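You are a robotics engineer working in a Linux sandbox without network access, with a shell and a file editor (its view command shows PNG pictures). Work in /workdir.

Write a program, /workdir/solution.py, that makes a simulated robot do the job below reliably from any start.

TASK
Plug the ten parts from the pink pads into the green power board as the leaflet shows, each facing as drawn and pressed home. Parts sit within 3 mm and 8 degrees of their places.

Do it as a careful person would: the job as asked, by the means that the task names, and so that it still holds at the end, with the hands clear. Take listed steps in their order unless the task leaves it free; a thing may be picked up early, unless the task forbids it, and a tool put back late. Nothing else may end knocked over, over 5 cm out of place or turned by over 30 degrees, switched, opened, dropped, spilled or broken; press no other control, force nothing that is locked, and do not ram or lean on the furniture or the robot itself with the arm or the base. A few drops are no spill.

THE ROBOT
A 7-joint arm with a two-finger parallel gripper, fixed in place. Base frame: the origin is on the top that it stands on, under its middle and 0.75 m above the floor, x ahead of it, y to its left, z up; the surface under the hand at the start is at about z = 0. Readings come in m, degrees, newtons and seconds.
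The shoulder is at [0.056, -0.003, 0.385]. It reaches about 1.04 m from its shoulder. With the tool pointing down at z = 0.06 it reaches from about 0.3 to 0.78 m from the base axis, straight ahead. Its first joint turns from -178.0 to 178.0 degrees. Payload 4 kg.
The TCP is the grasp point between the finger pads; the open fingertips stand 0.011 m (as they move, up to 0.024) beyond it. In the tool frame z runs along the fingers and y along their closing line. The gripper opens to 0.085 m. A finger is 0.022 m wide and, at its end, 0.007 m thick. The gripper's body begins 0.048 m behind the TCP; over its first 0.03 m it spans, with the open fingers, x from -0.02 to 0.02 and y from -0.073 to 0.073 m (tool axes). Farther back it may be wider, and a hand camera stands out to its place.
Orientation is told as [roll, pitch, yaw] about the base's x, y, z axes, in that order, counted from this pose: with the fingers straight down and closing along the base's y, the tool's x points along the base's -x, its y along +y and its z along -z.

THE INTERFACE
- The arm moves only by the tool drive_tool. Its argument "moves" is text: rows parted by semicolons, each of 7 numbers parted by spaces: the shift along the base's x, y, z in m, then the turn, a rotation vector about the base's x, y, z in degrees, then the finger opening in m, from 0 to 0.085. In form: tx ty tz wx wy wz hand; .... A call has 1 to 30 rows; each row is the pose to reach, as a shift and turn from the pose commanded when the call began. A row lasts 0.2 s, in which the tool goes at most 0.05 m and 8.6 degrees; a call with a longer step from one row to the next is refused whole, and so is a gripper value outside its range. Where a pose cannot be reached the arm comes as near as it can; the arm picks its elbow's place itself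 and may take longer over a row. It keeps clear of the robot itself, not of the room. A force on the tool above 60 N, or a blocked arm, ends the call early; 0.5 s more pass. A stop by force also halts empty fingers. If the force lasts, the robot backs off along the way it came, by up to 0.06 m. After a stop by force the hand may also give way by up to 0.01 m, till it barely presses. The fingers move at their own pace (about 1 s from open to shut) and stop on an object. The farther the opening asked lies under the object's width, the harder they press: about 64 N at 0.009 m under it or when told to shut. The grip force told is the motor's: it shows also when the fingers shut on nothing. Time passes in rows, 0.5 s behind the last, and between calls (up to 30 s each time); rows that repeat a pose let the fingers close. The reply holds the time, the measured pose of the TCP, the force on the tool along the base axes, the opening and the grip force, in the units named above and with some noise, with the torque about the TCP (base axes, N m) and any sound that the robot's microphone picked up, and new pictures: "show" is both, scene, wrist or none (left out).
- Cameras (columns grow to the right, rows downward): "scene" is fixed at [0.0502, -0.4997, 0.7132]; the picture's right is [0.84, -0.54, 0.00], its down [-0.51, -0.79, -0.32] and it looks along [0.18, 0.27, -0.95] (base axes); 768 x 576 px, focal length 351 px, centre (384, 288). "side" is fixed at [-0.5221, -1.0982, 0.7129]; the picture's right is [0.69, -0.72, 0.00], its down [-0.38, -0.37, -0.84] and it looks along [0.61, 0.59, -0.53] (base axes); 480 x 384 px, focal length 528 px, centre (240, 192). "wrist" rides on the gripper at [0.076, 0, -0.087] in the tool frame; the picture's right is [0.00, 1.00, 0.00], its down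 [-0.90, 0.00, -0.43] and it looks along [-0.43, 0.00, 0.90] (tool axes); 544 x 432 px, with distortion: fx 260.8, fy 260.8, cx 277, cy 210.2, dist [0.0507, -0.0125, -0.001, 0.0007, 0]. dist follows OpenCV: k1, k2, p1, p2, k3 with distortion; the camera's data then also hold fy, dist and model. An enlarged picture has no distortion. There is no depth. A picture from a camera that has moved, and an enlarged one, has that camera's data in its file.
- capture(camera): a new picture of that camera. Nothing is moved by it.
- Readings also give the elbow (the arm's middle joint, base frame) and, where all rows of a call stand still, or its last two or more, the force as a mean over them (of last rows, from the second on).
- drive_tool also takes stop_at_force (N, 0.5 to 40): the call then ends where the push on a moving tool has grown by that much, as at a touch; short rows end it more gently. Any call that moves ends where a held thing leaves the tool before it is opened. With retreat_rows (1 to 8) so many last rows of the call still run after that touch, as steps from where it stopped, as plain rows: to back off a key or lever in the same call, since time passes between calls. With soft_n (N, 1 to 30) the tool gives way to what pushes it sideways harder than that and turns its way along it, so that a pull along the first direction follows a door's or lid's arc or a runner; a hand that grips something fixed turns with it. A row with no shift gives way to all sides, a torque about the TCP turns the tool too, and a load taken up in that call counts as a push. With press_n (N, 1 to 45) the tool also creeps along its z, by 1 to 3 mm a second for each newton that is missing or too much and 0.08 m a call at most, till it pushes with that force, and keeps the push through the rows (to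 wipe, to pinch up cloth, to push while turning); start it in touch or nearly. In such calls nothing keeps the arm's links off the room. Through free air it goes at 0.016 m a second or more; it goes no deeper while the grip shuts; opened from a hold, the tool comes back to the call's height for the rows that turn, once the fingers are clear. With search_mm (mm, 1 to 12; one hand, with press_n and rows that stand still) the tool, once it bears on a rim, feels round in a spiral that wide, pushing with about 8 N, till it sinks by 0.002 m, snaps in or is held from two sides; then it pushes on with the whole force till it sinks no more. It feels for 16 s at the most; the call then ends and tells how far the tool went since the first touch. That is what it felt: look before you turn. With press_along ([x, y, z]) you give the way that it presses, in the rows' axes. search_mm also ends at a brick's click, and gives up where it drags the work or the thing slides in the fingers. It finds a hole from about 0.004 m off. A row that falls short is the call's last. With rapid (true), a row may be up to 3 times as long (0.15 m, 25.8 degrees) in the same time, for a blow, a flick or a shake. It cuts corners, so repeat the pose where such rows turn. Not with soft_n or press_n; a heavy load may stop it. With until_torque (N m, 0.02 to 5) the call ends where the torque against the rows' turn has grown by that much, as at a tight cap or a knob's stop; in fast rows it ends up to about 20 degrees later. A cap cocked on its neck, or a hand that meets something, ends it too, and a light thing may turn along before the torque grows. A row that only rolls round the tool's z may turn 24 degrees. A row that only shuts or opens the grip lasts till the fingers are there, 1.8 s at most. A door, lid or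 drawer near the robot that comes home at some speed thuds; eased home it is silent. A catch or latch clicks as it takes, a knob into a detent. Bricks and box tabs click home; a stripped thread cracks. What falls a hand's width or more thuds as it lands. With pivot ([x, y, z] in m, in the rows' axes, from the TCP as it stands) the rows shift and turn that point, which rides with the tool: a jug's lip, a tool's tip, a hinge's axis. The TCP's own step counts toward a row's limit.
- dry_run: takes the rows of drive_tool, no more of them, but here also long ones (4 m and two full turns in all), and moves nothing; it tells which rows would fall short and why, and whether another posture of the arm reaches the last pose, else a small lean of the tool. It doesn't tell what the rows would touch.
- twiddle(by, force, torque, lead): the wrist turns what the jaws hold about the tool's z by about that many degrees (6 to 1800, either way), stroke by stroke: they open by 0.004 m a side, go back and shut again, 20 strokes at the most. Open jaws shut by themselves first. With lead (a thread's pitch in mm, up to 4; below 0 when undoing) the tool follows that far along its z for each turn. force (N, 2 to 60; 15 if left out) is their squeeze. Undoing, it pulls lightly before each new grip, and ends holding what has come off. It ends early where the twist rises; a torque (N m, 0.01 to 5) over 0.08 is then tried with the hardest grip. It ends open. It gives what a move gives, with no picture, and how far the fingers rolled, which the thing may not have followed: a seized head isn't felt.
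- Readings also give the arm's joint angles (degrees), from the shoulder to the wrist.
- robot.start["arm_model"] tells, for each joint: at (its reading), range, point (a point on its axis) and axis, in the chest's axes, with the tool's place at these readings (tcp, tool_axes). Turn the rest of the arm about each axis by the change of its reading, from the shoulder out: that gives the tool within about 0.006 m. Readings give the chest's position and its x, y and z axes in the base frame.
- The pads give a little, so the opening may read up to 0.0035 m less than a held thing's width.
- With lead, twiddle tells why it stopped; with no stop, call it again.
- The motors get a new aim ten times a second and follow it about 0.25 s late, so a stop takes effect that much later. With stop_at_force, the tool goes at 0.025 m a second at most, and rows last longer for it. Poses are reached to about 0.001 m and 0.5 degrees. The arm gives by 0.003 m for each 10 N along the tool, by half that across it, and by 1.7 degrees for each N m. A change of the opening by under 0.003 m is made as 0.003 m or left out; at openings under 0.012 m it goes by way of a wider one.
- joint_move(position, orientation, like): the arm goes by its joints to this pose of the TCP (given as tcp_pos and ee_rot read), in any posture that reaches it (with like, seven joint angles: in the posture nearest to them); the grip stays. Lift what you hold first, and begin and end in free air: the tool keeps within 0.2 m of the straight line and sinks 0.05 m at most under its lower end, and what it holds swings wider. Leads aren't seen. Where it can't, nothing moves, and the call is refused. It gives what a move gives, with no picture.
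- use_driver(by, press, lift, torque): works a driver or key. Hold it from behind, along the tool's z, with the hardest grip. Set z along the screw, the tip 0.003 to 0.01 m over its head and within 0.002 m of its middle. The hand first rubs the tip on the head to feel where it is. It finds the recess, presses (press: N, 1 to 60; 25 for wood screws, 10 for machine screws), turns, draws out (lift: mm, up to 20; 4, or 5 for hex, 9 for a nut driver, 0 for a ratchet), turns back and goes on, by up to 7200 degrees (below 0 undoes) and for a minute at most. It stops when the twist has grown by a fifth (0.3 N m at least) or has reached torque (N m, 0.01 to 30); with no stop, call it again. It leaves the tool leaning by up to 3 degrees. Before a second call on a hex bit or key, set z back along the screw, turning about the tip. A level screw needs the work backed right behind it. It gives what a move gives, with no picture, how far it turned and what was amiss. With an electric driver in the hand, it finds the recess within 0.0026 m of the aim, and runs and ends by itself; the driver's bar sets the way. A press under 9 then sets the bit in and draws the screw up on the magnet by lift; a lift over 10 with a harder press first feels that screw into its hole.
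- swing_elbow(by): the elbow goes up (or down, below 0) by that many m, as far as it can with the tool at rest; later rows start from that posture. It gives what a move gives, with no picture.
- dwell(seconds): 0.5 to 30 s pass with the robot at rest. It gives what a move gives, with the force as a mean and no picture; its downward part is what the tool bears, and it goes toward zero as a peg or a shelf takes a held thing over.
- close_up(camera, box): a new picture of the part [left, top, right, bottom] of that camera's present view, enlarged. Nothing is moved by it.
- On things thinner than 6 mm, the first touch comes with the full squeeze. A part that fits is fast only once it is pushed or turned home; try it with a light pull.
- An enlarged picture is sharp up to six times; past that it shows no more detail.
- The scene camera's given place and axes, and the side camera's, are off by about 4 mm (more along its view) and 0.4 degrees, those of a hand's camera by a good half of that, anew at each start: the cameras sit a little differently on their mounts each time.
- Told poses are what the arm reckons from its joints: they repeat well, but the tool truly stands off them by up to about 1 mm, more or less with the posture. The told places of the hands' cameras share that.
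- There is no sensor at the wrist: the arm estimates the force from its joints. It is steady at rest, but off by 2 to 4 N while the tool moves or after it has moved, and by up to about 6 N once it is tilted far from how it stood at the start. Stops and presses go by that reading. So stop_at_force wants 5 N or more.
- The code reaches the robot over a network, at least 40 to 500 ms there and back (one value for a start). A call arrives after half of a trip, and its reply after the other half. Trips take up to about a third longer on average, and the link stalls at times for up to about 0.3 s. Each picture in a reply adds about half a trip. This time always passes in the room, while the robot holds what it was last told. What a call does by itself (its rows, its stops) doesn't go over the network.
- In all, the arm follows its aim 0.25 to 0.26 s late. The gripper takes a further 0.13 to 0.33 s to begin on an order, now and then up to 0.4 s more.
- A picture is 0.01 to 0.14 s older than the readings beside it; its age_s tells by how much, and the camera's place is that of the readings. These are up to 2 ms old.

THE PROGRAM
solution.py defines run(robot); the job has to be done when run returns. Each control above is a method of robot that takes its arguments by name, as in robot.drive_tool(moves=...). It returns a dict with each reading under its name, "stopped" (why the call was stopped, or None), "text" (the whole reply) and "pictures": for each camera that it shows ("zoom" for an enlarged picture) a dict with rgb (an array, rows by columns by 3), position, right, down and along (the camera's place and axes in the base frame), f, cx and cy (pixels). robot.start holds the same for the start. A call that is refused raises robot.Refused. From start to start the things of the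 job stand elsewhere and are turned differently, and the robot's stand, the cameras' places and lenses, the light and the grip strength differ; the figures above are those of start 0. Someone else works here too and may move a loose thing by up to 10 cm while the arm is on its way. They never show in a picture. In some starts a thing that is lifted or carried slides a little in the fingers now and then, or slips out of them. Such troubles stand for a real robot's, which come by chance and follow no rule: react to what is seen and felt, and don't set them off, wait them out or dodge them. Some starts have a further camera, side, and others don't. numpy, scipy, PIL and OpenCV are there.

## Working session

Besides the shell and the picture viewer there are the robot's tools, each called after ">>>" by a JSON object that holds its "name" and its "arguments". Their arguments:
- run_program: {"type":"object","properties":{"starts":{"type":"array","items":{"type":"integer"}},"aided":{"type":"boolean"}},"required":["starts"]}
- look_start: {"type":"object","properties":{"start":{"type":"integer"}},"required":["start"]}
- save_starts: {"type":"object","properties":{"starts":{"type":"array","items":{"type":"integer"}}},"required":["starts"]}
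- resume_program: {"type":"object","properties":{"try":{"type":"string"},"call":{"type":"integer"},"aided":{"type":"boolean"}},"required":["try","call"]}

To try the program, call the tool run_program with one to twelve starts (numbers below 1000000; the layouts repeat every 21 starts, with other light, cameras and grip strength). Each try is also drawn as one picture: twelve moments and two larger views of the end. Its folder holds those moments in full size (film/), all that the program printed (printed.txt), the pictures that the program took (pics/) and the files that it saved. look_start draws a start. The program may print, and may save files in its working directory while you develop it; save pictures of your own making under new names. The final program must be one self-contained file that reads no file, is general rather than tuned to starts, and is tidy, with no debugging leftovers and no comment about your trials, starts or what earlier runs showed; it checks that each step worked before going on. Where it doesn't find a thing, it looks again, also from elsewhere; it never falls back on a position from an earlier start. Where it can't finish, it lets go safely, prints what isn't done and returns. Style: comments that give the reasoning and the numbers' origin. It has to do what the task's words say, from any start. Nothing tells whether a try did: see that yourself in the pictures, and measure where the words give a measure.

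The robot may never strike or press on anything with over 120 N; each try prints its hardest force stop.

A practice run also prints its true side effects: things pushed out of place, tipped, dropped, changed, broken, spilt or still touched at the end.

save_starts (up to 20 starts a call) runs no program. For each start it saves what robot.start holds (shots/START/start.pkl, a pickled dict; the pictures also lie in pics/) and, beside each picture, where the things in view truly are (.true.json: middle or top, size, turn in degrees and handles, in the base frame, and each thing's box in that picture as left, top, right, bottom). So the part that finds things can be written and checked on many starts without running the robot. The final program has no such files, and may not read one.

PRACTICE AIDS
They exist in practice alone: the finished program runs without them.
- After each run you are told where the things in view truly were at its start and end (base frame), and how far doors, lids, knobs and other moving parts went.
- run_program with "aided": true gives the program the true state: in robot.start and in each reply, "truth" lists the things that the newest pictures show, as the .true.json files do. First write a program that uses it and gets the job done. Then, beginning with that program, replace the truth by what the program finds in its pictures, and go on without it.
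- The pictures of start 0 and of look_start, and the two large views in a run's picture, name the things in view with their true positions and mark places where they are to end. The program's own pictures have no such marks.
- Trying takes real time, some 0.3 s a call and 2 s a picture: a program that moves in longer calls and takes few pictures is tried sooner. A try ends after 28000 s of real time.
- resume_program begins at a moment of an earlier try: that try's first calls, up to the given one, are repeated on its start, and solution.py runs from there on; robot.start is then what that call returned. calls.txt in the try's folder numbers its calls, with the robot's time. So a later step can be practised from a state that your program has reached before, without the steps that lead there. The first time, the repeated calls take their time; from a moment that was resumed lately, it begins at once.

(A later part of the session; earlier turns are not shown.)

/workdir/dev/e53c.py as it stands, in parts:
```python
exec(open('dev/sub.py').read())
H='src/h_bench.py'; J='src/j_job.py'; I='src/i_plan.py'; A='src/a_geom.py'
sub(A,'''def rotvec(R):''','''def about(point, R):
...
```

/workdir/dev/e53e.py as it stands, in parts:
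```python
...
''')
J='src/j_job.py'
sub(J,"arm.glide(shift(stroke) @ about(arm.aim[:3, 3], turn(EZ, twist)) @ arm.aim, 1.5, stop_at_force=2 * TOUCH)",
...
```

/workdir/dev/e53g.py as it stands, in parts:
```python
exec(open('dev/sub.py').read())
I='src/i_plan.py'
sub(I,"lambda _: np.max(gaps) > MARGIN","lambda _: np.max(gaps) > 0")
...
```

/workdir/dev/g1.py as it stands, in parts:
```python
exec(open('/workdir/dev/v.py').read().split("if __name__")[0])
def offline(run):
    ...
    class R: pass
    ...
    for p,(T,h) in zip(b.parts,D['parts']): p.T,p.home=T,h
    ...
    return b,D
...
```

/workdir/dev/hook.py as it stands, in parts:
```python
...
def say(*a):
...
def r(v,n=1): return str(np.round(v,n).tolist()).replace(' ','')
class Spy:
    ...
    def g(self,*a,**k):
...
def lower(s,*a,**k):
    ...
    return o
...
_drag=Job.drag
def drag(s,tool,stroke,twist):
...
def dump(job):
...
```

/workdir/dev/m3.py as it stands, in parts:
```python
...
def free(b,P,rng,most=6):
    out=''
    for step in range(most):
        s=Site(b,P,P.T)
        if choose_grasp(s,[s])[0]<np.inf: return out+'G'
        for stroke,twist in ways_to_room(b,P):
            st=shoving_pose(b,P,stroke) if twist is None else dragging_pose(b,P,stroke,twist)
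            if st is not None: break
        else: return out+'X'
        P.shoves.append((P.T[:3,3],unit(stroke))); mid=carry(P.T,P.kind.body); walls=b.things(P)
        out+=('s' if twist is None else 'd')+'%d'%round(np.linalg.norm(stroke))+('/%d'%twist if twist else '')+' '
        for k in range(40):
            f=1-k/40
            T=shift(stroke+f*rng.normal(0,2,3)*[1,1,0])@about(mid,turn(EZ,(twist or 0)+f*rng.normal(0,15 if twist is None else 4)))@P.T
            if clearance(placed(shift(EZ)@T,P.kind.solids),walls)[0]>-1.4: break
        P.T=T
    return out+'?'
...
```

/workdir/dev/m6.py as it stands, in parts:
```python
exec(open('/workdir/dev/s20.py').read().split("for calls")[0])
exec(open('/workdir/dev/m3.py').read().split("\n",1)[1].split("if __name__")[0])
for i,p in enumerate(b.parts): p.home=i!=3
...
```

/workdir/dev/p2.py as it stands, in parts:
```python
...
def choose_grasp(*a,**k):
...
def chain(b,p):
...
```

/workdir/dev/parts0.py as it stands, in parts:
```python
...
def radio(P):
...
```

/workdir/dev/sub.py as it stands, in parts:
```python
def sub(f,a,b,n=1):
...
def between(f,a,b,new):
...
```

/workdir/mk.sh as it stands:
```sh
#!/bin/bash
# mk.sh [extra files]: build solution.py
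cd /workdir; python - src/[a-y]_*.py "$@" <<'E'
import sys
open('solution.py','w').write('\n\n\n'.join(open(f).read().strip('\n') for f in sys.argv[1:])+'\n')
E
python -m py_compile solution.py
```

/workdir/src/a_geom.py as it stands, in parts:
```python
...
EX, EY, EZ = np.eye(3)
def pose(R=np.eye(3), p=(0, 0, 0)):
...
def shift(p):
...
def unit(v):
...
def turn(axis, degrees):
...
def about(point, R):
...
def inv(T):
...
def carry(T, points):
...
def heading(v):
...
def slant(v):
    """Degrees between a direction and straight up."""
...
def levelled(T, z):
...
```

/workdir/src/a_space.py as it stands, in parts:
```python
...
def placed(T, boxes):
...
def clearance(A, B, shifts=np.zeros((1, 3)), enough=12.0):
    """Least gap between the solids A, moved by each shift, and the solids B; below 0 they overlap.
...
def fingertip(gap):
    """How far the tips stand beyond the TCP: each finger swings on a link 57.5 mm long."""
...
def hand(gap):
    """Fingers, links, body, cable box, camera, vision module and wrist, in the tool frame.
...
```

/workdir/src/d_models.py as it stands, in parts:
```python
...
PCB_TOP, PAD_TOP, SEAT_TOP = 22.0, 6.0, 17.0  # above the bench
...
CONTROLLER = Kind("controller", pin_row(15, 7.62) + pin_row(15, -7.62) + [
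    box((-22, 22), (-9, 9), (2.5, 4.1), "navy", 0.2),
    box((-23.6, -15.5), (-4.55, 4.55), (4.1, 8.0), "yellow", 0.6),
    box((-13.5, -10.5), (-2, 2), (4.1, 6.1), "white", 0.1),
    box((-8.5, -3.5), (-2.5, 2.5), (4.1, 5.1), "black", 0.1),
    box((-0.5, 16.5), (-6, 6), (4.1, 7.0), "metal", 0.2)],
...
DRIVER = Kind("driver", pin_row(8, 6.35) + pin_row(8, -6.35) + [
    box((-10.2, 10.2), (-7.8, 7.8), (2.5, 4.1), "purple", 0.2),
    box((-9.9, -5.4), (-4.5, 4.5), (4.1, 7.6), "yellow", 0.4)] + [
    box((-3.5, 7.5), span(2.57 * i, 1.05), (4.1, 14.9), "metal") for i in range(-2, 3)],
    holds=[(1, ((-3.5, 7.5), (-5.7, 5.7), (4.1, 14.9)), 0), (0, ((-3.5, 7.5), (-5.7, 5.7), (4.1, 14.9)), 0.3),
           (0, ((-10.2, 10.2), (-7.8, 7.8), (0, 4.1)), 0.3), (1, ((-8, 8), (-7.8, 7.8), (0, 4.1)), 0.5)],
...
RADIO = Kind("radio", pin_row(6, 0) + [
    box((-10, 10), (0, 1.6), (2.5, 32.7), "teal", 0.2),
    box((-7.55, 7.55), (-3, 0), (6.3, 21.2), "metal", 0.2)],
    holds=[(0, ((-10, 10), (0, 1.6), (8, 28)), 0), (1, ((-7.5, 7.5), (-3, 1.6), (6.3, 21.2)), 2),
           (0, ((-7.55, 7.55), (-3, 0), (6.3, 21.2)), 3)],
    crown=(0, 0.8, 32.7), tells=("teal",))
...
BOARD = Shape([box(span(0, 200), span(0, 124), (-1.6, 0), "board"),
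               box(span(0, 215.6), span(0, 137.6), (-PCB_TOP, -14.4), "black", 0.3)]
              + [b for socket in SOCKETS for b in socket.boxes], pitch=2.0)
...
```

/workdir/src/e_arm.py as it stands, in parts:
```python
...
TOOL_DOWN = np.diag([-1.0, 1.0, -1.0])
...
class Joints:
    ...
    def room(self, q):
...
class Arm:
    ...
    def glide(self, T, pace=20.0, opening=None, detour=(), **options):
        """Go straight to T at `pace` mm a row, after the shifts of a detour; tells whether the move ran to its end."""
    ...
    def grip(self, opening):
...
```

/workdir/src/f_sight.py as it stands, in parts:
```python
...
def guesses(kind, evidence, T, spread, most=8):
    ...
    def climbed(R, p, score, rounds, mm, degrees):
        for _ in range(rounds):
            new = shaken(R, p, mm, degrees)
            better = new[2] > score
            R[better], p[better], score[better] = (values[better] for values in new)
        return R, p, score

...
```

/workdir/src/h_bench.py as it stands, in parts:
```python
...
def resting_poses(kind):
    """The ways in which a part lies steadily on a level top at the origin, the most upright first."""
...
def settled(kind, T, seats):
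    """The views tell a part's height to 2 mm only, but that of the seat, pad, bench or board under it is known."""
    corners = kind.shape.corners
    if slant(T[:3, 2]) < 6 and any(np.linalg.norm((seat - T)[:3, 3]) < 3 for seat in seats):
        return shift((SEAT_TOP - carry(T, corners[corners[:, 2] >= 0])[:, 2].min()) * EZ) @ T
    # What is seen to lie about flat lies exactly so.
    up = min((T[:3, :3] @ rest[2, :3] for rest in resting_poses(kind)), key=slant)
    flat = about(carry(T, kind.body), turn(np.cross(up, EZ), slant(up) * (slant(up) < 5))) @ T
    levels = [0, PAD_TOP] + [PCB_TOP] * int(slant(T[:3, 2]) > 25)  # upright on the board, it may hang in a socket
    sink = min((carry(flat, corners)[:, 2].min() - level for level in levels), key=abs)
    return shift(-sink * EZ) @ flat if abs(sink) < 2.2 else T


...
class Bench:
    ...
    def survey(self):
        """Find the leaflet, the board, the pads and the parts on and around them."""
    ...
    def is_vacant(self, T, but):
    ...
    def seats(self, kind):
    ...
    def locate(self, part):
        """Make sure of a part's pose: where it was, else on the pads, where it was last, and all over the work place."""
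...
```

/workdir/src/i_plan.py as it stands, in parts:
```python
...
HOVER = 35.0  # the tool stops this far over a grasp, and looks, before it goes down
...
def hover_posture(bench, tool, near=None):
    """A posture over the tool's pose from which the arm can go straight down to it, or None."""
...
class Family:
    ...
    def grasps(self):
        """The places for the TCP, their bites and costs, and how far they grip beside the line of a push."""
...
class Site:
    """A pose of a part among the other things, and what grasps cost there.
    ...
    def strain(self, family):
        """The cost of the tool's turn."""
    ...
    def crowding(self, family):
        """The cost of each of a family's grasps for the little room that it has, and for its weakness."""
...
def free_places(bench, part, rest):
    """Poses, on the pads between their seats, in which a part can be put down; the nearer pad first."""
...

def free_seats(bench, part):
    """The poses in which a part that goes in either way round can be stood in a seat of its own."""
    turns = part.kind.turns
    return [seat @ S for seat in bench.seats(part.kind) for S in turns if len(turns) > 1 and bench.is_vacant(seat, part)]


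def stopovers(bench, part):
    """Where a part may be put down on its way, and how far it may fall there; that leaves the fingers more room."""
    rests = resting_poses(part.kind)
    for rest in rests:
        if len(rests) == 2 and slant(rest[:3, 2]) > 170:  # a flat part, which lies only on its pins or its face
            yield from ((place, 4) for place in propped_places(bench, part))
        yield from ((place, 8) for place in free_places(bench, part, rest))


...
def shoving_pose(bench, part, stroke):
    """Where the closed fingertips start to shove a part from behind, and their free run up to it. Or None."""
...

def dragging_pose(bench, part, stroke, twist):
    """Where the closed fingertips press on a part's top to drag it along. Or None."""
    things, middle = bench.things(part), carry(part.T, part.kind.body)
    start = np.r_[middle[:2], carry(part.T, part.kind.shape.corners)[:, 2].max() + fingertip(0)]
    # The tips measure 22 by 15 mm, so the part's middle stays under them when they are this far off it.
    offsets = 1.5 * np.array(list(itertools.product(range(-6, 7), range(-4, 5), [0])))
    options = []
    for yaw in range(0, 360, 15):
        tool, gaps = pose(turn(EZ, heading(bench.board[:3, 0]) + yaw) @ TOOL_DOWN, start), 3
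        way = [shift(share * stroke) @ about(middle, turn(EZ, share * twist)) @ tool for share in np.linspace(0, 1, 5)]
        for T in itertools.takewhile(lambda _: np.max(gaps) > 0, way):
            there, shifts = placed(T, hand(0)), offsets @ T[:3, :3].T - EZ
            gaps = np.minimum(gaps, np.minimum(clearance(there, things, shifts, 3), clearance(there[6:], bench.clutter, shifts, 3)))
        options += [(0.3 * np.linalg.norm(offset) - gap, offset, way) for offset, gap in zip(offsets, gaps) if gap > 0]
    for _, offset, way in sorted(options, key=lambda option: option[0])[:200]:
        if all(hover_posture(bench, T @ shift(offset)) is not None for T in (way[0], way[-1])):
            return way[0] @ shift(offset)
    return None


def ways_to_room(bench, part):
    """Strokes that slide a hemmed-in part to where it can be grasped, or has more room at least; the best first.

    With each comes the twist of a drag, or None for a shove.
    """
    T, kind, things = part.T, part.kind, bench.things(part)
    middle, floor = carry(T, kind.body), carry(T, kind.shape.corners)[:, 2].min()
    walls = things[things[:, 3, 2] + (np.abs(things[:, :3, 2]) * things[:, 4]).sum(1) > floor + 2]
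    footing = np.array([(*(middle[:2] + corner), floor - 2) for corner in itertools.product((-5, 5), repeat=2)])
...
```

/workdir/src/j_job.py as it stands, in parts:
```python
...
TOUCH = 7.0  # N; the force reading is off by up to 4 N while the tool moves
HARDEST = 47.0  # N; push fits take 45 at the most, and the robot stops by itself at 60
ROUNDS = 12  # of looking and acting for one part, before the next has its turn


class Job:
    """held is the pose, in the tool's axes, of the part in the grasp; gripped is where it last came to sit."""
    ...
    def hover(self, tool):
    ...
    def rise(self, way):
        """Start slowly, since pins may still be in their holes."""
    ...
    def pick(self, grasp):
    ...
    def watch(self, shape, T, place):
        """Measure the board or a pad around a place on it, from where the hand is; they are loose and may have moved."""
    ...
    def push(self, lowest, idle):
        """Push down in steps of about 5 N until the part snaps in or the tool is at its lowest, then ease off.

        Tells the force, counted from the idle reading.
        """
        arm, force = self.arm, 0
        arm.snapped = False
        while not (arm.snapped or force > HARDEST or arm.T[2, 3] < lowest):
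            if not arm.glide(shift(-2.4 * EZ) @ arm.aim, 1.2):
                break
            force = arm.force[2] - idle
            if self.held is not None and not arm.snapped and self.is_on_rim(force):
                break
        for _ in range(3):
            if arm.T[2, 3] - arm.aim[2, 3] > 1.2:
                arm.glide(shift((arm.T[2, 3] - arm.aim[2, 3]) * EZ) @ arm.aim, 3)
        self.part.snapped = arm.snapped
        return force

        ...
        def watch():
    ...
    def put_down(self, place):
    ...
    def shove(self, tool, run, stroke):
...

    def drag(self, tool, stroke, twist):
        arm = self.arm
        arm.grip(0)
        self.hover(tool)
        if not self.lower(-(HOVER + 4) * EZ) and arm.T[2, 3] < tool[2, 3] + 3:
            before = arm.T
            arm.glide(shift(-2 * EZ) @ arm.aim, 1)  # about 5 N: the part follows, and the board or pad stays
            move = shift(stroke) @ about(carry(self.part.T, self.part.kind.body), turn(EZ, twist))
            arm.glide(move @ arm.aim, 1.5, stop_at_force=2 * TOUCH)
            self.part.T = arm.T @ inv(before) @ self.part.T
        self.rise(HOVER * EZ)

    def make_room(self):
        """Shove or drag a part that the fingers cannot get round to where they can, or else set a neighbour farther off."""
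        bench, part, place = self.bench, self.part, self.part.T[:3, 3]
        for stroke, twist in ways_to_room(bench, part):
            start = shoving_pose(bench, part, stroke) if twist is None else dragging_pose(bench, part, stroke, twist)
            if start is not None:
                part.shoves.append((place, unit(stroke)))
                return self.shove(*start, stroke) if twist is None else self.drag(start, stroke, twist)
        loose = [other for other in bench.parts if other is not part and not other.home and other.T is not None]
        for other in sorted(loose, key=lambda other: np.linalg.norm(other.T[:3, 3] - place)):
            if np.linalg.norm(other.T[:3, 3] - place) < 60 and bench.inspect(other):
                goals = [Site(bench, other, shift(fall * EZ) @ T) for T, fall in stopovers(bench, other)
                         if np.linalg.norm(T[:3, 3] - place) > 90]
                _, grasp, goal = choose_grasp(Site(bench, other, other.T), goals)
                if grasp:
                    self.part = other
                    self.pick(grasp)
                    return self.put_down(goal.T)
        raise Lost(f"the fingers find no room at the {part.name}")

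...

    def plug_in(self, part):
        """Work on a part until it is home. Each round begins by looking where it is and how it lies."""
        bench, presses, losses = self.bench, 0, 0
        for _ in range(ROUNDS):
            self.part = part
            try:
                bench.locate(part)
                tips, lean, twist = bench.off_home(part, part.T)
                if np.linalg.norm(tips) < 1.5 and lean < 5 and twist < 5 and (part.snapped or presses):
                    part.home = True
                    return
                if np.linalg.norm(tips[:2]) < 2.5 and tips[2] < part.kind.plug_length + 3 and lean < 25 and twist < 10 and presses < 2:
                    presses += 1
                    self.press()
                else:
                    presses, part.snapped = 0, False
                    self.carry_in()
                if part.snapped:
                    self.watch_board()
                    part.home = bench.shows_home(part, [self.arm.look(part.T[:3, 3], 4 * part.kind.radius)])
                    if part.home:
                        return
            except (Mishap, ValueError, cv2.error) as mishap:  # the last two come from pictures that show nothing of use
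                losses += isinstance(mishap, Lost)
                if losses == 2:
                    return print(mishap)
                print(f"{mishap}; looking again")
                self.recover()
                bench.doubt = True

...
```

```bash
cd /workdir && cat > tmp/ed1.py <<'E'
exec(open('dev/sub.py').read())
between('src/i_plan.py','def dragging_pose(','def ways_to_room(','''def room_at_tips(bench, things, tool, opening, offsets):
    """The hand's least gap to these things, for each offset in the tool's axes, with the tips pressed 1 mm down."""
    there, shifts = placed(tool, hand(opening)), offsets @ tool[:3, :3].T - EZ
    return np.minimum(clearance(there, things, shifts, 3), clearance(there[6:], bench.clutter, shifts, 3))


def fingerholds(bench, part):
    """The openings and poses of the tool over a part's top, each with the offsets from it at which there is room.

    Shut, both tips press on the part. Open, one does; it gets into a gap half as wide.
    """
    things, middle = bench.things(part), carry(part.T, part.kind.body)
    top = np.r_[middle[:2], carry(part.T, part.kind.shape.corners)[:, 2].max()]
    for opening, yaw in itertools.product((0, 35, 55, 75), range(0, 360, 15)):
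        tool = pose(turn(EZ, heading(bench.board[:3, 0]) + yaw) @ TOOL_DOWN, top + fingertip(opening) * EZ)
        # A tip measures 22 by 7.4 mm, and the part's middle has to stay 1.5 mm inside what presses on it.
        across = opening / 2 + np.arange(1.5 if opening else -6, 6.1, 1.5)
        offsets = np.array(list(itertools.product(np.arange(-9, 9.1, 1.5), across, [0])))
        free = room_at_tips(bench, things, tool, opening, offsets) > 0
        if free.any():
            yield opening, tool, offsets[free]


def dragging_pose(bench, part, holds, stroke, twist):
    """The tool's pose and opening for the best of these holds that has room all along a drag. Or None."""
    things, middle, options = bench.things(part), carry(part.T, part.kind.body), []
    for opening, tool, offsets in holds:
        way, gaps = [shift(share * stroke) @ about(middle, turn(EZ, share * twist)) @ tool for share in np.linspace(1, 0, 5)], 3
        for T in itertools.takewhile(lambda _: np.max(gaps) > 0, way):
            gaps = np.minimum(gaps, room_at_tips(bench, things, T, opening, offsets))
        costs = 0.3 * np.linalg.norm(offsets - bool(opening) * (opening / 2 + 3.7) * EY, axis=1) + 2 * bool(opening) - gaps
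        options += [(cost, opening, offset, way) for cost, offset in zip(costs[gaps > 0], offsets[gaps > 0])]
    for _, opening, offset, way in sorted(options, key=lambda option: option[0])[:200]:
        if all(hover_posture(bench, T @ shift(offset)) is not None for T in (way[0], way[-1])):
            return way[-1] @ shift(offset), opening
    return None


''')
between('src/j_job.py','    def drag(self','        loose = [other','''    def drag(self, tool, opening, stroke, twist):
        arm = self.arm
        arm.grip(opening)
        self.hover(tool)
        self.lower(-(HOVER + 4.5) * EZ)
        if abs(arm.T[2, 3] - tool[2, 3]) < 3:  # the tips rest on the part, not on something else or on nothing
            before = arm.T
            arm.glide(shift(-2 * EZ) @ before, 1)  # about 5 N: the part follows, and the board or pad stays
            move = shift(stroke) @ about(carry(self.part.T, self.part.kind.body), turn(EZ, twist))
            arm.glide(shift(1.5 * unit(stroke)) @ move @ arm.aim, 1.5, stop_at_force=2 * TOUCH)  # it lags by that much
            self.part.T = arm.T @ inv(before) @ self.part.T
        self.rise(HOVER * EZ)

    def make_room(self):
        """Shove or drag a part that the fingers cannot get round to where they can, or else set a neighbour farther off."""
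        bench, part, place = self.bench, self.part, self.part.T[:3, 3]
        holds = list(fingerholds(bench, part))
        for stroke, twist in ways_to_room(bench, part):
            start = shoving_pose(bench, part, stroke) if twist is None else dragging_pose(bench, part, holds, stroke, twist)
            if start is not None:
                part.shoves.append((place, unit(stroke)))
                return self.shove(*start, stroke) if twist is None else self.drag(*start, stroke, twist)
''')
sub('src/i_plan.py','''def free_seats(bench, part):''','''def perches(bench, part, rest):
    """Poses in which a part lies along the top of a driver's empty seat, which is 3 mm narrower than the radio."""
    for seat, yaw in itertools.product(bench.seats(DRIVER), (90, 270)):
        if bench.is_vacant(seat, part):
            yield seat @ pose(turn(EZ, yaw - heading(rest[:3, 0]))) @ rest


def free_seats(bench, part):''')
sub('src/i_plan.py','''    rests = resting_poses(part.kind)
    for rest in rests:
        if len(rests) == 2''','''    rests = resting_poses(part.kind)
    if part.kind is RADIO:  # so thin that leaning fingers get a hold of it only where they can reach past its edges
        yield from ((place, 3) for rest in rests if abs(rest[2, 1]) > 0.9 for place in perches(bench, part, rest))
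    for rest in rests:
        if len(rests) == 2''')
sub('src/h_bench.py','''[PCB_TOP] * int(slant(T[:3, 2]) > 25)  # upright on the board, it may hang in a socket''','''[SEAT_TOP, PCB_TOP] * int(slant(T[:3, 2]) > 25)  # upright, it may hang in a seat or a socket''')
sub('src/j_job.py','''ROUNDS = 12  # of looking and acting for one part, before the next has its turn
''','')
sub('src/j_job.py','''    def plug_in(self, part):''','''    def plug_in(self, part, rounds):''')
sub('src/j_job.py','for _ in range(ROUNDS):','for _ in range(rounds):')
sub('src/j_job.py','''        for _ in range(3):
            for part in bench.parts:
                if not part.home:
                    self.plug_in(part)''','''        # To keep the leaflet's order, a part gets many rounds before the next has its turn.
        for rounds in (24, 8, 8):
            for part in bench.parts:
                if not part.home:
                    self.plug_in(part, rounds)''')
E
python tmp/ed1.py && ./mk.sh && cat dev/sub.py && cat dev/hook.py dev/r1.py && cat dev/p2.py | head -40
```

```text
def sub(f,a,b,n=1):
    f='/workdir/src/'+f if '/' not in f else f
    s=open(f).read(); assert s.count(a)>=1,(f,a); assert n==0 or s.count(a)==n,(f,a,s.count(a)); open(f,'w').write(s.replace(a,b))
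def between(f,a,b,new):
    f='/workdir/src/'+f if '/' not in f else f
    s=open(f).read(); i=s.index(a); j=s.index(b,i) if b else len(s); open(f,'w').write(s[:i]+new+s[j:])


import pickle,time,traceback
LOG=[]; PICS=[]
def say(*a):
    LOG.append('[%d] '%CALLS[0]+' '.join(str(x) for x in a))
CALLS=[0]
def r(v,n=1): return str(np.round(v,n).tolist()).replace(' ','')
class Spy:
    def __init__(s,robot): s._r=robot
    def __getattr__(s,k):
        v=getattr(s._r,k)
        if k in('start','Refused'): return v
        def call(**kw):
            try: out=v(**kw)
            except s._r.Refused as e:
                say('REFUSED',k,e); raise
            CALLS[0]+=1; return out
        return call
def _wrap(cls,name,after):
    f=getattr(cls,name)
    def g(self,*a,**k):
        try: out=f(self,*a,**k)
        except Mishap as e:
            say('!!',name,type(e).__name__,e); raise
        after(self,out,*a,**k); return out
    setattr(cls,name,g)
_fit=fit; LAST=[]
def fit(*a,**k):
    o=_fit(*a,**k); LAST[:]=[o]; return o
_lk=likeliest; LL=[]
def likeliest(*a,**k):
    o=_lk(*a,**k); LL[:]=[o]; return o
_plan=plan
def plan(b,p):
    t0=time.time(); g,site=o=_plan(b,p)
    if g is None: say('PLAN NOROOM',p.name,r(p.T[:3,3]),'%.0fs'%(time.time()-t0)); return o
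    goal,direct=site.T,site.pushed; a,c=p.T@g.G,goal@g.G
    say('PLAN %s at %s tilt%.0f %s w%.1f bite%.1f ax%d lean %.0f/%.0f cam%s tip %s'%(p.name,r(p.T[:3,3]),slant(p.T[:3,2]),('dir' if direct else 'SEAT' if site.threaded else 'TWO>%.0f'%slant(goal[:3,2]))+' %.0fs'%(time.time()-t0),g.width,g.bite,np.abs(g.G[:3,1]).argmax(),slant(-a[:3,2]),slant(-c[:3,2]),'up' if c[2,0]>0 else 'dn',r(carry(g.G,fingertip(g.width)*EZ))))
    return o
def keep(tag,items):
    v=PICS[-1]; v['tag']=tag; v['items']=items
def _look(s,v,t,w):
    PICS.append(dict(jpg=cv2.imencode('.jpg',v.rgb,[1,95])[1],f=v.f,c=v.centre,T=v.T,tool=s.T,q=s.q,gap=s.gap,call=CALLS[0],tag='',items=[]))
_wrap(Arm,'look',_look)
def _glide(s,o,T,*a,**k):
    j=CUR[0]
    if j is not None:
        if j.held is not None: t=j.bench.off_home(j.part,s.T@j.held)[0]
        else: t=carry(inv(j.bench.board@j.part.socket.home),carry(s.T,fingertip(0)*EZ))-j.part.kind.crown
        CURVE.append(('(%.1f,%.1f)'%tuple(t[:2]) if len(CURVE)==0 or s.snapped else '')+'%.1f@%.0f'%(t[2],s.force[2]-IDLE[0])+('STOP' if s.stopped else '')); return
    if k or (a and a[0]<2): say('   glide z%.1f aim%.1f'%(s.T[2,3],T[2,3]),'xy',r(s.T[:2,3]-T[:2,3]),'F',r(s.force,0),'gap%.1f'%s.gap,'SNAP'*s.snapped,(s.stopped or '')[:12])
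_wrap(Arm,'glide',_glide)
_wrap(Arm,'grip',lambda s,o,w: say('   grip %.1f -> %.1f %.0fN F'%(w,s.gap,s.squeeze),r(s.force)))
_wrap(Arm,'travel',lambda *a,**k: None)
def _ins(s,o,p):
    f=LL[0]; say('inspect',p.name,o,'%.2f/%.2f'%(f.match,f.share),r(f.T[:3,3]))
    for v in PICS[-4:]:
        if not v['tag']: v['tag']='insp'; v['items']=[(p.kind.name,f.T)]
_wrap(Bench,'inspect',_ins)
_wrap(Bench,'spot',lambda s,o,v,w=None: say('spot missing',[p.name for p in s.parts if p.T is None and not p.home]))
_wrap(Bench,'find_board',lambda s,o,*a,**k: say('board',r(s.board[:3,3]),r(heading(s.board[:3,0]))))
def _wp(s,o,**k):
    if CUR[0] is not None: CURVE.append("[%.0f/%.1f]"%(slant((s.arm.T@s.held)[:3,2]),s.height())); keep("held",[(s.part.kind.name,s.arm.T@s.held)]); return
    d=difference(s.held,inv(s.grasp.G)); T=s.arm.T@s.held; sh=_fit(s.part.kind.shape,T,[View(dict(rgb=cv2.imdecode(PICS[-1]['jpg'],1),f=PICS[-1]['f'],cx=PICS[-1]['c'][0]+.5,cy=PICS[-1]['c'][1]+.5,right=EX,down=EY,along=EZ,position=EX),PICS[-1]['T'])],(.6,),(T,trust(.01,.01)),s.in_view()[:1])[1]
    say('  held',r(d[:3]),r(np.degrees(d[3:])),'%.2f'%sh,'grip %.1f %.0fN'%(s.arm.gap,s.arm.squeeze)); keep('held',[(s.part.kind.name,T)]); PICS[-1]['G']=s.grasp.G
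_wrap(Job,'watch_part',_wp)
PB=[None]
def _wb(s,o):
    T=s.bench.board; h=s.part.socket.home[:3,3]; say('  board',r(carry(T,h)-carry(T if PB[0] is None else PB[0],h)),'%.2f'%LAST[0][1]); PB[0]=T; keep('board',[('board',T)])
_wrap(Job,'watch_board',_wb)
_lower=Job.lower
def lower(s,*a,**k):
    o=_lower(s,*a,**k)
    return o
Job.lower=lower
CURVE=[]
_push=Job.push
IDLE=[0]
def push(s,low,idle):
    CURVE[:]=[]; CUR[0]=s; IDLE[0]=idle
    try: o=_push(s,low,idle)
    finally: CUR[0]=None
    say('  PUSH',s.part.name,' '.join(CURVE),'SNAP' if s.arm.snapped else 'no %.0f'%o); return o
Job.push=push
CUR=[None]
_wrap(Job,'watch',lambda s,o,sh,T,p: sh is BOARD or (say('  watch pad %.2f'%LAST[0][1],r(carry(o@inv(T),p)-p)),keep('pad',[('pad%d'%[q.shape for q in PADS].index(sh),o)])))
_wrap(Bench,'shows_home',lambda s,o,p,v: (say('  shows_home',p.name,o,'%.2f'%LAST[0][1],r(difference(inv(s.board@p.socket.home)@LAST[0][0],np.eye(4))*[1,1,1,57,57,57])),keep('home',[(p.kind.name,LAST[0][0])])))
_wrap(Bench,'follow_pads',lambda s,o,p: say('  pad %.2f'%LAST[0][1],r(min((LAST[0][0][:3,3]-T[:3,3] for _,T in s.pads),key=np.linalg.norm))))
_wrap(Job,'recover',lambda s,o: say('recovered'))
_wrap(Job,'comes_free',lambda s,o,*a: o or say('STUCK'))
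for n in('pick','draw_out','insert','press','put_down','stand','shove','drag'): _wrap(Job,n,lambda s,o,*a,n=n: say(n,'done'))
_drag=Job.drag
def drag(s,tool,stroke,twist):
    say('DRAG',s.part.name,r(stroke[:2]),twist); return _drag(s,tool,stroke,twist)
Job.drag=drag
def dump(job):
    open('log.txt','w').write('\n'.join(LOG)+'\n'); b=job.bench
    pickle.dump(dict(P=PICS,row=b.row,board=b.board,pads=[(PADS.index(p),T) for p,T in b.pads],stand=b.stand,parts=[(p.T,p.home) for p in b.parts],cam=job.arm.camera,bal=b.balance),open('log.pkl','wb'))
_run=run
def run(robot):
    t=time.time(); jobs=[]; init=Job.__init__
    def keepjob(s,rb): init(s,rb); jobs.append(s)
    Job.__init__=keepjob
    try: _run(Spy(robot))
    except Exception: print(traceback.format_exc()[-600:])
    dump(jobs[0]); print([int(p.home) for p in jobs[0].bench.parts],round(time.time()-t),'s real')
exec(open('/workdir/dev/g1.py').read())
_cg=choose_grasp; CG=[]
def choose_grasp(*a,**k):
    o=_cg(*a,**k); CG.append(o); return o
def tell(p,g,site):
    goal,direct=site.T,site.threaded
    a,c=p.T@g.G,goal@g.G; cost=[o[0] for o in CG if o[1] is g][0]
    return 't%.0f %s c%.1f b%.1f ax%d %.0f/%.0f%s'%(slant(p.T[:3,2]),'DIR' if site.pushed else 'SEAT' if direct else 'two',cost,g.bite,np.abs(g.G[:3,1]).argmax(),slant(-a[:3,2]),slant(-c[:3,2]),'' if direct else ' z%.0f'%(carry(goal,p.kind.shape.corners)[:,2].min()))
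def chain(b,p):
    out=[]; t=time.time()
    for k in range(5):
        CG[:]=[]
        g,site=plan(b,p)
        if g is None:
            try: tool,run,stroke=plan_shove(b,p) or 1/0
            except ZeroDivisionError: out.append("NOROOM"); break
            out.append('SHOVE%s run%.0f lean%.0f'%(stroke[:2].round(),run,slant(-tool[:3,2]))); p.T=shift(stroke)@p.T; continue
        out.append(tell(p,g,site)); goal=site.T
        if site.pushed: break
        if site.threaded: p.T=goal; continue
        p.T=shift((6-carry(goal,p.kind.shape.corners)[:,2].min())*EZ)@goal
        if p.kind in(CONTROLLER,DISPLAY) and abs(slant(p.T[:3,2])-90)<1:
            foot=carry(p.T,(0,-np.sign(p.T[2,1])*p.kind.shape.hi[:,1].max(),4.1)); p.T=shift(foot)@pose(turn(np.cross(EZ,p.T[:3,2]),8))@shift(-foot)@p.T
    return ' | '.join(out)+' %.0fs'%(time.time()-t)
def initial(run):
    b,D=offline(run)
    for p in b.parts: p.home=False; p.T=None
    b.board=([v['items'][0][1] for v in D['P'] if v['tag']=='board']+[b.board])[0]
    n=int([l for l in open(glob.glob('/workdir/runs/%s*'%run)[0]+'/log.txt') if 'spot' in l][0][1:].split(']')[0])
    V=[view_of(p) for p in D['P'] if p['call']<=n][-4:]
    return b,D,V
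if __name__=='__main__':
    for run in sys.argv[1:]:
        b,D,V=initial(run); b.spot(V); print(run)
        for p in b.parts:
            if p.T is not None: print('  %-10s'%p.kind.name,chain(b,p))
            p.home=True
```

```bash
cd /workdir && python - <<'E'
exec(open('dev/sub.py').read())
sub('dev/hook.py','''def drag(s,tool,stroke,twist):
    say('DRAG',s.part.name,r(stroke[:2]),twist); return _drag(s,tool,stroke,twist)''','''def drag(s,tool,opening,stroke,twist):
    say('DRAG',s.part.name,'open',opening,r(stroke[:2]),twist,'from',r(carry(s.part.T,s.part.kind.body)),'top %.1f'%tool[2,3]); return _drag(s,tool,opening,stroke,twist)''')
between('dev/p2.py','            try: tool,run','        out.append(tell','''            out.append("NOROOM"); break
''')
sub('dev/p2.py','''p.T=shift((6-carry(goal,p.kind.shape.corners)[:,2].min())*EZ)@goal''','''lo=carry(goal,p.kind.shape.corners)[:,2].min(); p.T=shift(((17 if lo>16.5 else 6)-lo)*EZ)@goal''')
sub('dev/m3.py','''        for stroke,twist in ways_to_room(b,P):''','''        holds=list(fingerholds(b,P))
        for stroke,twist in ways_to_room(b,P):''')
sub('dev/m3.py','dragging_pose(b,P,stroke,twist)','dragging_pose(b,P,holds,stroke,twist)')
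sub('dev/m3.py',"('s' if twist is None else 'd')","('s' if twist is None else 'o%d:'%st[1] if st[1] else 'd')")
E
cat > dev/p11.py <<'E'
exec(open('/workdir/dev/p2.py').read().split("if __name__")[0])
rng=np.random.default_rng(int(sys.argv[1]))
for run in ('054_start307','052_start302','052_start298'):
  b,D=offline(run); P=b.parts[4]
  for i,p in enumerate(b.parts):
    p.home=i<4; p.T=None
  for p in b.parts[5:]:
    s=[T for T in b.seats(p.kind) if b.is_vacant(T,p)]; p.T=s[0]
  rests=[R for R in resting_poses(RADIO) if abs(R[2,1])>.9]
  for n in range(4):
    R=rests[n%len(rests)]
    while True:
        T=b.row@pose(turn(EZ,rng.uniform(0,360)),(rng.uniform(-280,280),rng.uniform(-110,110),0))@R; T[2,3]=R[2,3]
        for z in (0,6):
            S=shift(z*EZ)@T; g=clearance(placed(S,RADIO.solids),b.things(P))[0]
            if -.1<g<.1: break
        else: continue
        break
    P.T=S; print(run[-3:],'back' if R[2,1]<0 else 'shield',z,chain(b,P),flush=True)
E
(timeout 550 python dev/p11.py 0 > tmp/p11.txt 2>&1 &) ; timeout 550 python dev/m3.py "7:range(40)"; cat tmp/p11.txt
```

```text
red fuse 0 o75:25/-25 G 53s
red fuse 2 o55:7/-50 o55:7/25 o35:7 d7/-25 d7/25 d7 ? 118s
red fuse 4 o75:35/50 G 10s
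red fuse 6 d25/25 G 30s
red fuse 12 o75:35/-25 G 21s
red fuse 13 d0/-50 d7 G 38s
red fuse 15 d25/-50 G 16s
red fuse 19 d7/50 G 8s
red fuse 20 d25/50 G 18s
red fuse 21 d7/50 G 11s
red fuse 29 d35/-50 d7/-50 G 40s
red fuse 33 d15/-25 G 17s
red fuse 34 d15/-50 G 9s
red fuse 35 d15/-50 G 23s
red fuse 37 d7/-25 G 16s
red fuse 39 d35/25 G 8s
307 shield 0 t90 two c3.9 b3.3 ax0 0/0 z6 | t90 DIR c16.3 b2.7 ax0 45/45 32s
307 back 6 t90 two c2.8 b6.0 ax0 0/0 z17 | t90 DIR c5.3 b7.8 ax0 35/55 18s
307 shield 0 t90 two c3.7 b3.3 ax0 0/0 z6 | t90 DIR c16.3 b2.7 ax0 45/45 35s
307 back 6 t90 two c5.5 b2.1 ax0 0/0 z17 | t90 DIR c5.3 b7.8 ax0 35/55 17s
302 shield 0 t90 two c4.2 b3.3 ax0 5/5 z17 | t90 DIR c4.8 b9.8 ax0 35/55 16s
302 back 0 t90 two c6.0 b2.1 ax0 5/5 z17 | t90 DIR c5.3 b7.8 ax0 35/55 17s
302 shield 6 NOROOM 1s
302 back 6 t90 two c6.0 b2.1 ax0 5/5 z17 | t90 DIR c5.3 b7.8 ax0 35/55 16s
298 shield 6 t90 two c4.3 b3.9 ax0 0/0 z17 | t90 DIR c4.9 b10.1 ax0 35/55 17s
298 back 0 t90 two c6.6 b1.9 ax0 10/10 z17 | t90 DIR c5.3 b7.8 ax0 35/55 16s
298 shield 6 t90 two c4.1 b3.9 ax0 0/0 z17 | t90 DIR c4.9 b10.1 ax0 35/55 16s
298 back 0 t90 two c5.6 b2.1 ax0 0/0 z17 | t90 DIR c5.3 b7.8 ax0 35/55 17s
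```

```bash
cd /workdir && cat > dev/p12.py <<'E'
exec(open('/workdir/dev/p2.py').read().split("if __name__")[0])
b,D=offline('054_start307'); P=b.parts[4]
for i,p in enumerate(b.parts):
    p.home=i<4; p.T=None
socket=[Site(b,P,b.board@P.socket.home,0,True,True)]
for R in [R for R in resting_poses(RADIO) if abs(R[2,1])>.9]:
    for T in perches(b,P,R):
        s=Site(b,P,T); c,g,_=choose_grasp(s,socket)
        print(R[2,1].round(),'%.1f'%c,g and (round(g.bite,1),round(slant(-(T@g.G)[:3,2]))),'self %.1f'%choose_grasp(s,[s])[0])
S=socket[0]
for f in S.leans:
    if f.axis==0 and f.width==20 and len(f.grasps[0]): print('%.0f'%(S.leans[f]*np.sign(f.R[1,2])),'%.1f %.1f'%(S.strain(f),(f.grasps[2]+S.crowding(f)).min()),end=' | ')
E
python dev/p12.py
```

```text
1.0 inf None self inf
1.0 inf None self inf
1.0 inf None self 2.5
1.0 inf None self 2.5
-1.0 inf None self inf
-1.0 inf None self inf
-1.0 inf None self 2.5
-1.0 5.3 (np.float64(7.8), 35) self 2.5
-60 3.8 inf | -55 3.2 inf | -50 2.7 inf | -45 2.2 inf | -40 1.8 7.2 | -35 1.4 2.3 | -30 1.0 2.2 | -25 0.7 2.2 | -20 0.5 2.2 | -15 0.3 2.2 | -10 0.2 2.2 | -5 0.1 2.2 | -0 0.0 2.2 | 5 0.0 2.2 | 10 0.1 2.2 | 15 0.2 2.2 | 20 0.3 2.2 | 25 0.5 2.2 | 30 0.8 2.3 | 35 1.0 2.3 | 40 1.1 2.3 | 45 1.2 2.3 | 50 1.4 2.3 | 55 1.6 2.3 | 60 1.8 2.2 | 60 3.8 2.2 | 55 3.2 2.3 | 50 2.7 2.3 | 45 2.2 2.3 | 40 1.8 2.3 | 35 1.4 2.3 | 30 1.0 2.3 | 25 0.7 2.2 | 20 0.5 2.2 | 15 0.3 2.2 | 10 0.2 2.2 | 5 0.1 2.2 | 0 0.0 2.2 | -5 0.0 2.2 | -10 0.1 2.2 | -15 0.2 2.2 | -20 0.3 2.2 | -25 0.5 2.2 | -30 0.8 2.2 | -35 1.0 2.3 | -40 1.1 2.3 | -45 1.2 2.3 | -50 1.4 2.5 | -55 1.6 inf | -60 1.8 inf | 
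```

```bash
cd /workdir && python - <<'E'
exec(open('dev/sub.py').read())
between('src/i_plan.py','def perches(','def free_seats(','''def perches(bench, part, rest):
    """Poses in which a thin part lies on top of an empty seat and juts out over its sides."""
    for kind, yaw in itertools.product((DRIVER, CONTROLLER), (90, 270, 0, 180)):
        yield from (seat @ pose(turn(EZ, yaw - heading(rest[:3, 0]))) @ rest for seat in bench.seats(kind) if bench.is_vacant(seat, part))


''')
E
./mk.sh; python dev/p12.py | head -24;  timeout 500 python dev/p11.py 1
```

```text
1.0 inf None self inf
1.0 inf None self 2.5
1.0 inf None self inf
1.0 inf None self 2.5
1.0 7.0 (np.float64(5.7), 45) self 4.0
1.0 7.0 (np.float64(5.7), 40) self 3.9
1.0 inf None self 4.4
1.0 7.2 (np.float64(5.7), 40) self 4.3
1.0 5.4 (np.float64(10.4), 45) self 3.7
1.0 inf None self 3.7
1.0 inf None self inf
1.0 inf None self inf
-1.0 inf None self inf
-1.0 inf None self 2.5
-1.0 inf None self inf
-1.0 5.3 (np.float64(7.8), 35) self 2.5
-1.0 inf None self 5.7
-1.0 11.9 (np.float64(3.6), 50) self 5.3
-1.0 10.9 (np.float64(3.9), 60) self 6.1
-1.0 11.9 (np.float64(3.6), 50) self 5.4
-1.0 inf None self 3.7
-1.0 5.5 (np.float64(8.4), 40) self 3.7
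-1.0 inf None self inf
-1.0 inf None self inf
307 shield 6 t90 two c5.3 b4.7 ax0 20/20 z17 | t90 DIR c5.4 b10.4 ax0 45/45 18s
307 back 6 t90 two c5.5 b2.1 ax0 0/0 z17 | t90 DIR c5.3 b7.8 ax0 35/55 19s
307 shield 6 t90 two c5.4 b3.1 ax0 15/15 z17 | t90 DIR c5.4 b10.4 ax0 45/45 18s
307 back 6 NOROOM 1s
302 shield 0 NOROOM 1s
302 back 0 t90 two c6.0 b2.1 ax0 5/5 z17 | t90 DIR c5.3 b7.8 ax0 35/55 16s
302 shield 0 t90 two c6.0 b2.4 ax0 5/5 z17 | t90 DIR c4.8 b9.8 ax0 35/55 17s
302 back 6 t90 two c6.0 b2.1 ax0 5/5 z17 | t90 DIR c5.3 b7.8 ax0 35/55 17s
298 shield 6 t90 two c5.0 b3.1 ax0 10/10 z17 | t90 DIR c4.9 b10.1 ax0 35/55 16s
298 back 6 NOROOM 1s
298 shield 6 t90 two c4.1 b3.9 ax0 0/0 z17 | t90 DIR c4.9 b10.1 ax0 35/55 18s
298 back 6 NOROOM 1s
```

```bash
cd /workdir && cat > dev/t_perch.py <<'E'
def run(robot):
    job=Job(Spy(robot)); b=job.bench; arm=job.arm
    try:
        b.survey()
        g=np.random.default_rng(int(abs(b.balance[0])*1e6)%100000)
        job.plug_in(b.parts[2],6); job.plug_in(b.parts[3],6)
        P=job.part=b.parts[4]; b.locate(P)
        R=[R for R in resting_poses(RADIO) if abs(R[2,1])>.9][int(g.random()<.7)]
        goals=[Site(b,P,shift(10*EZ)@T) for T in itertools.islice(free_places(b,P,R),30)]
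        c,gr,goal=choose_grasp(Site(b,P,P.T),goals); print('radio',R[2,1],round(c,1))
        job.pick(gr); job.put_down(goal.T); job.plug_in(P,8); print('home',P.home)
        P=job.part=b.parts[7]; b.locate(P)
        rests=[R for R in resting_poses(P.kind) if 70<slant(R[:3,2])<110 and abs(R[2,1])>.9]
        goals=[Site(b,P,b.board@pose(turn(EZ,yaw),(-8,2,8))@R) for R in rests for yaw in (0,90,180,270)]
        c,gr,goal=choose_grasp(Site(b,P,P.T),goals)
        job.pick(gr); job.put_down(goal.T); b.locate(P)
        for op,stroke,twist in ((75,(-15,0,0),0),(35,(15,0,0),25),(0,(-15,0,0),0),(55,(7,0,0),-50)):
            T0,B0=P.T,b.board; stroke=b.board[:3,:3]@stroke; c=carry(P.T,P.kind.body)
            st=dragging_pose(b,P,[h for h in fingerholds(b,P) if h[0]==op],stroke,twist)
            if st is None: print('none',op); continue
            job.drag(*st,stroke,twist); b.locate(P); S=P.T@inv(T0)
            b.board=job.watch(BOARD,levelled(b.board,PCB_TOP),c)
            print(op,'want',r(stroke[:2]),twist,'got',r((carry(S,c)-c)[:2]),r(heading(S[:3,0])),'tilt',r(slant(P.T[:3,2]),0),'board',r((b.board-B0)[:2,3]))
    except Exception: print(traceback.format_exc()[-600:])
    dump(job)
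E
./mk.sh dev/hook.py dev/t_perch.py
```

```text
(no output)
```

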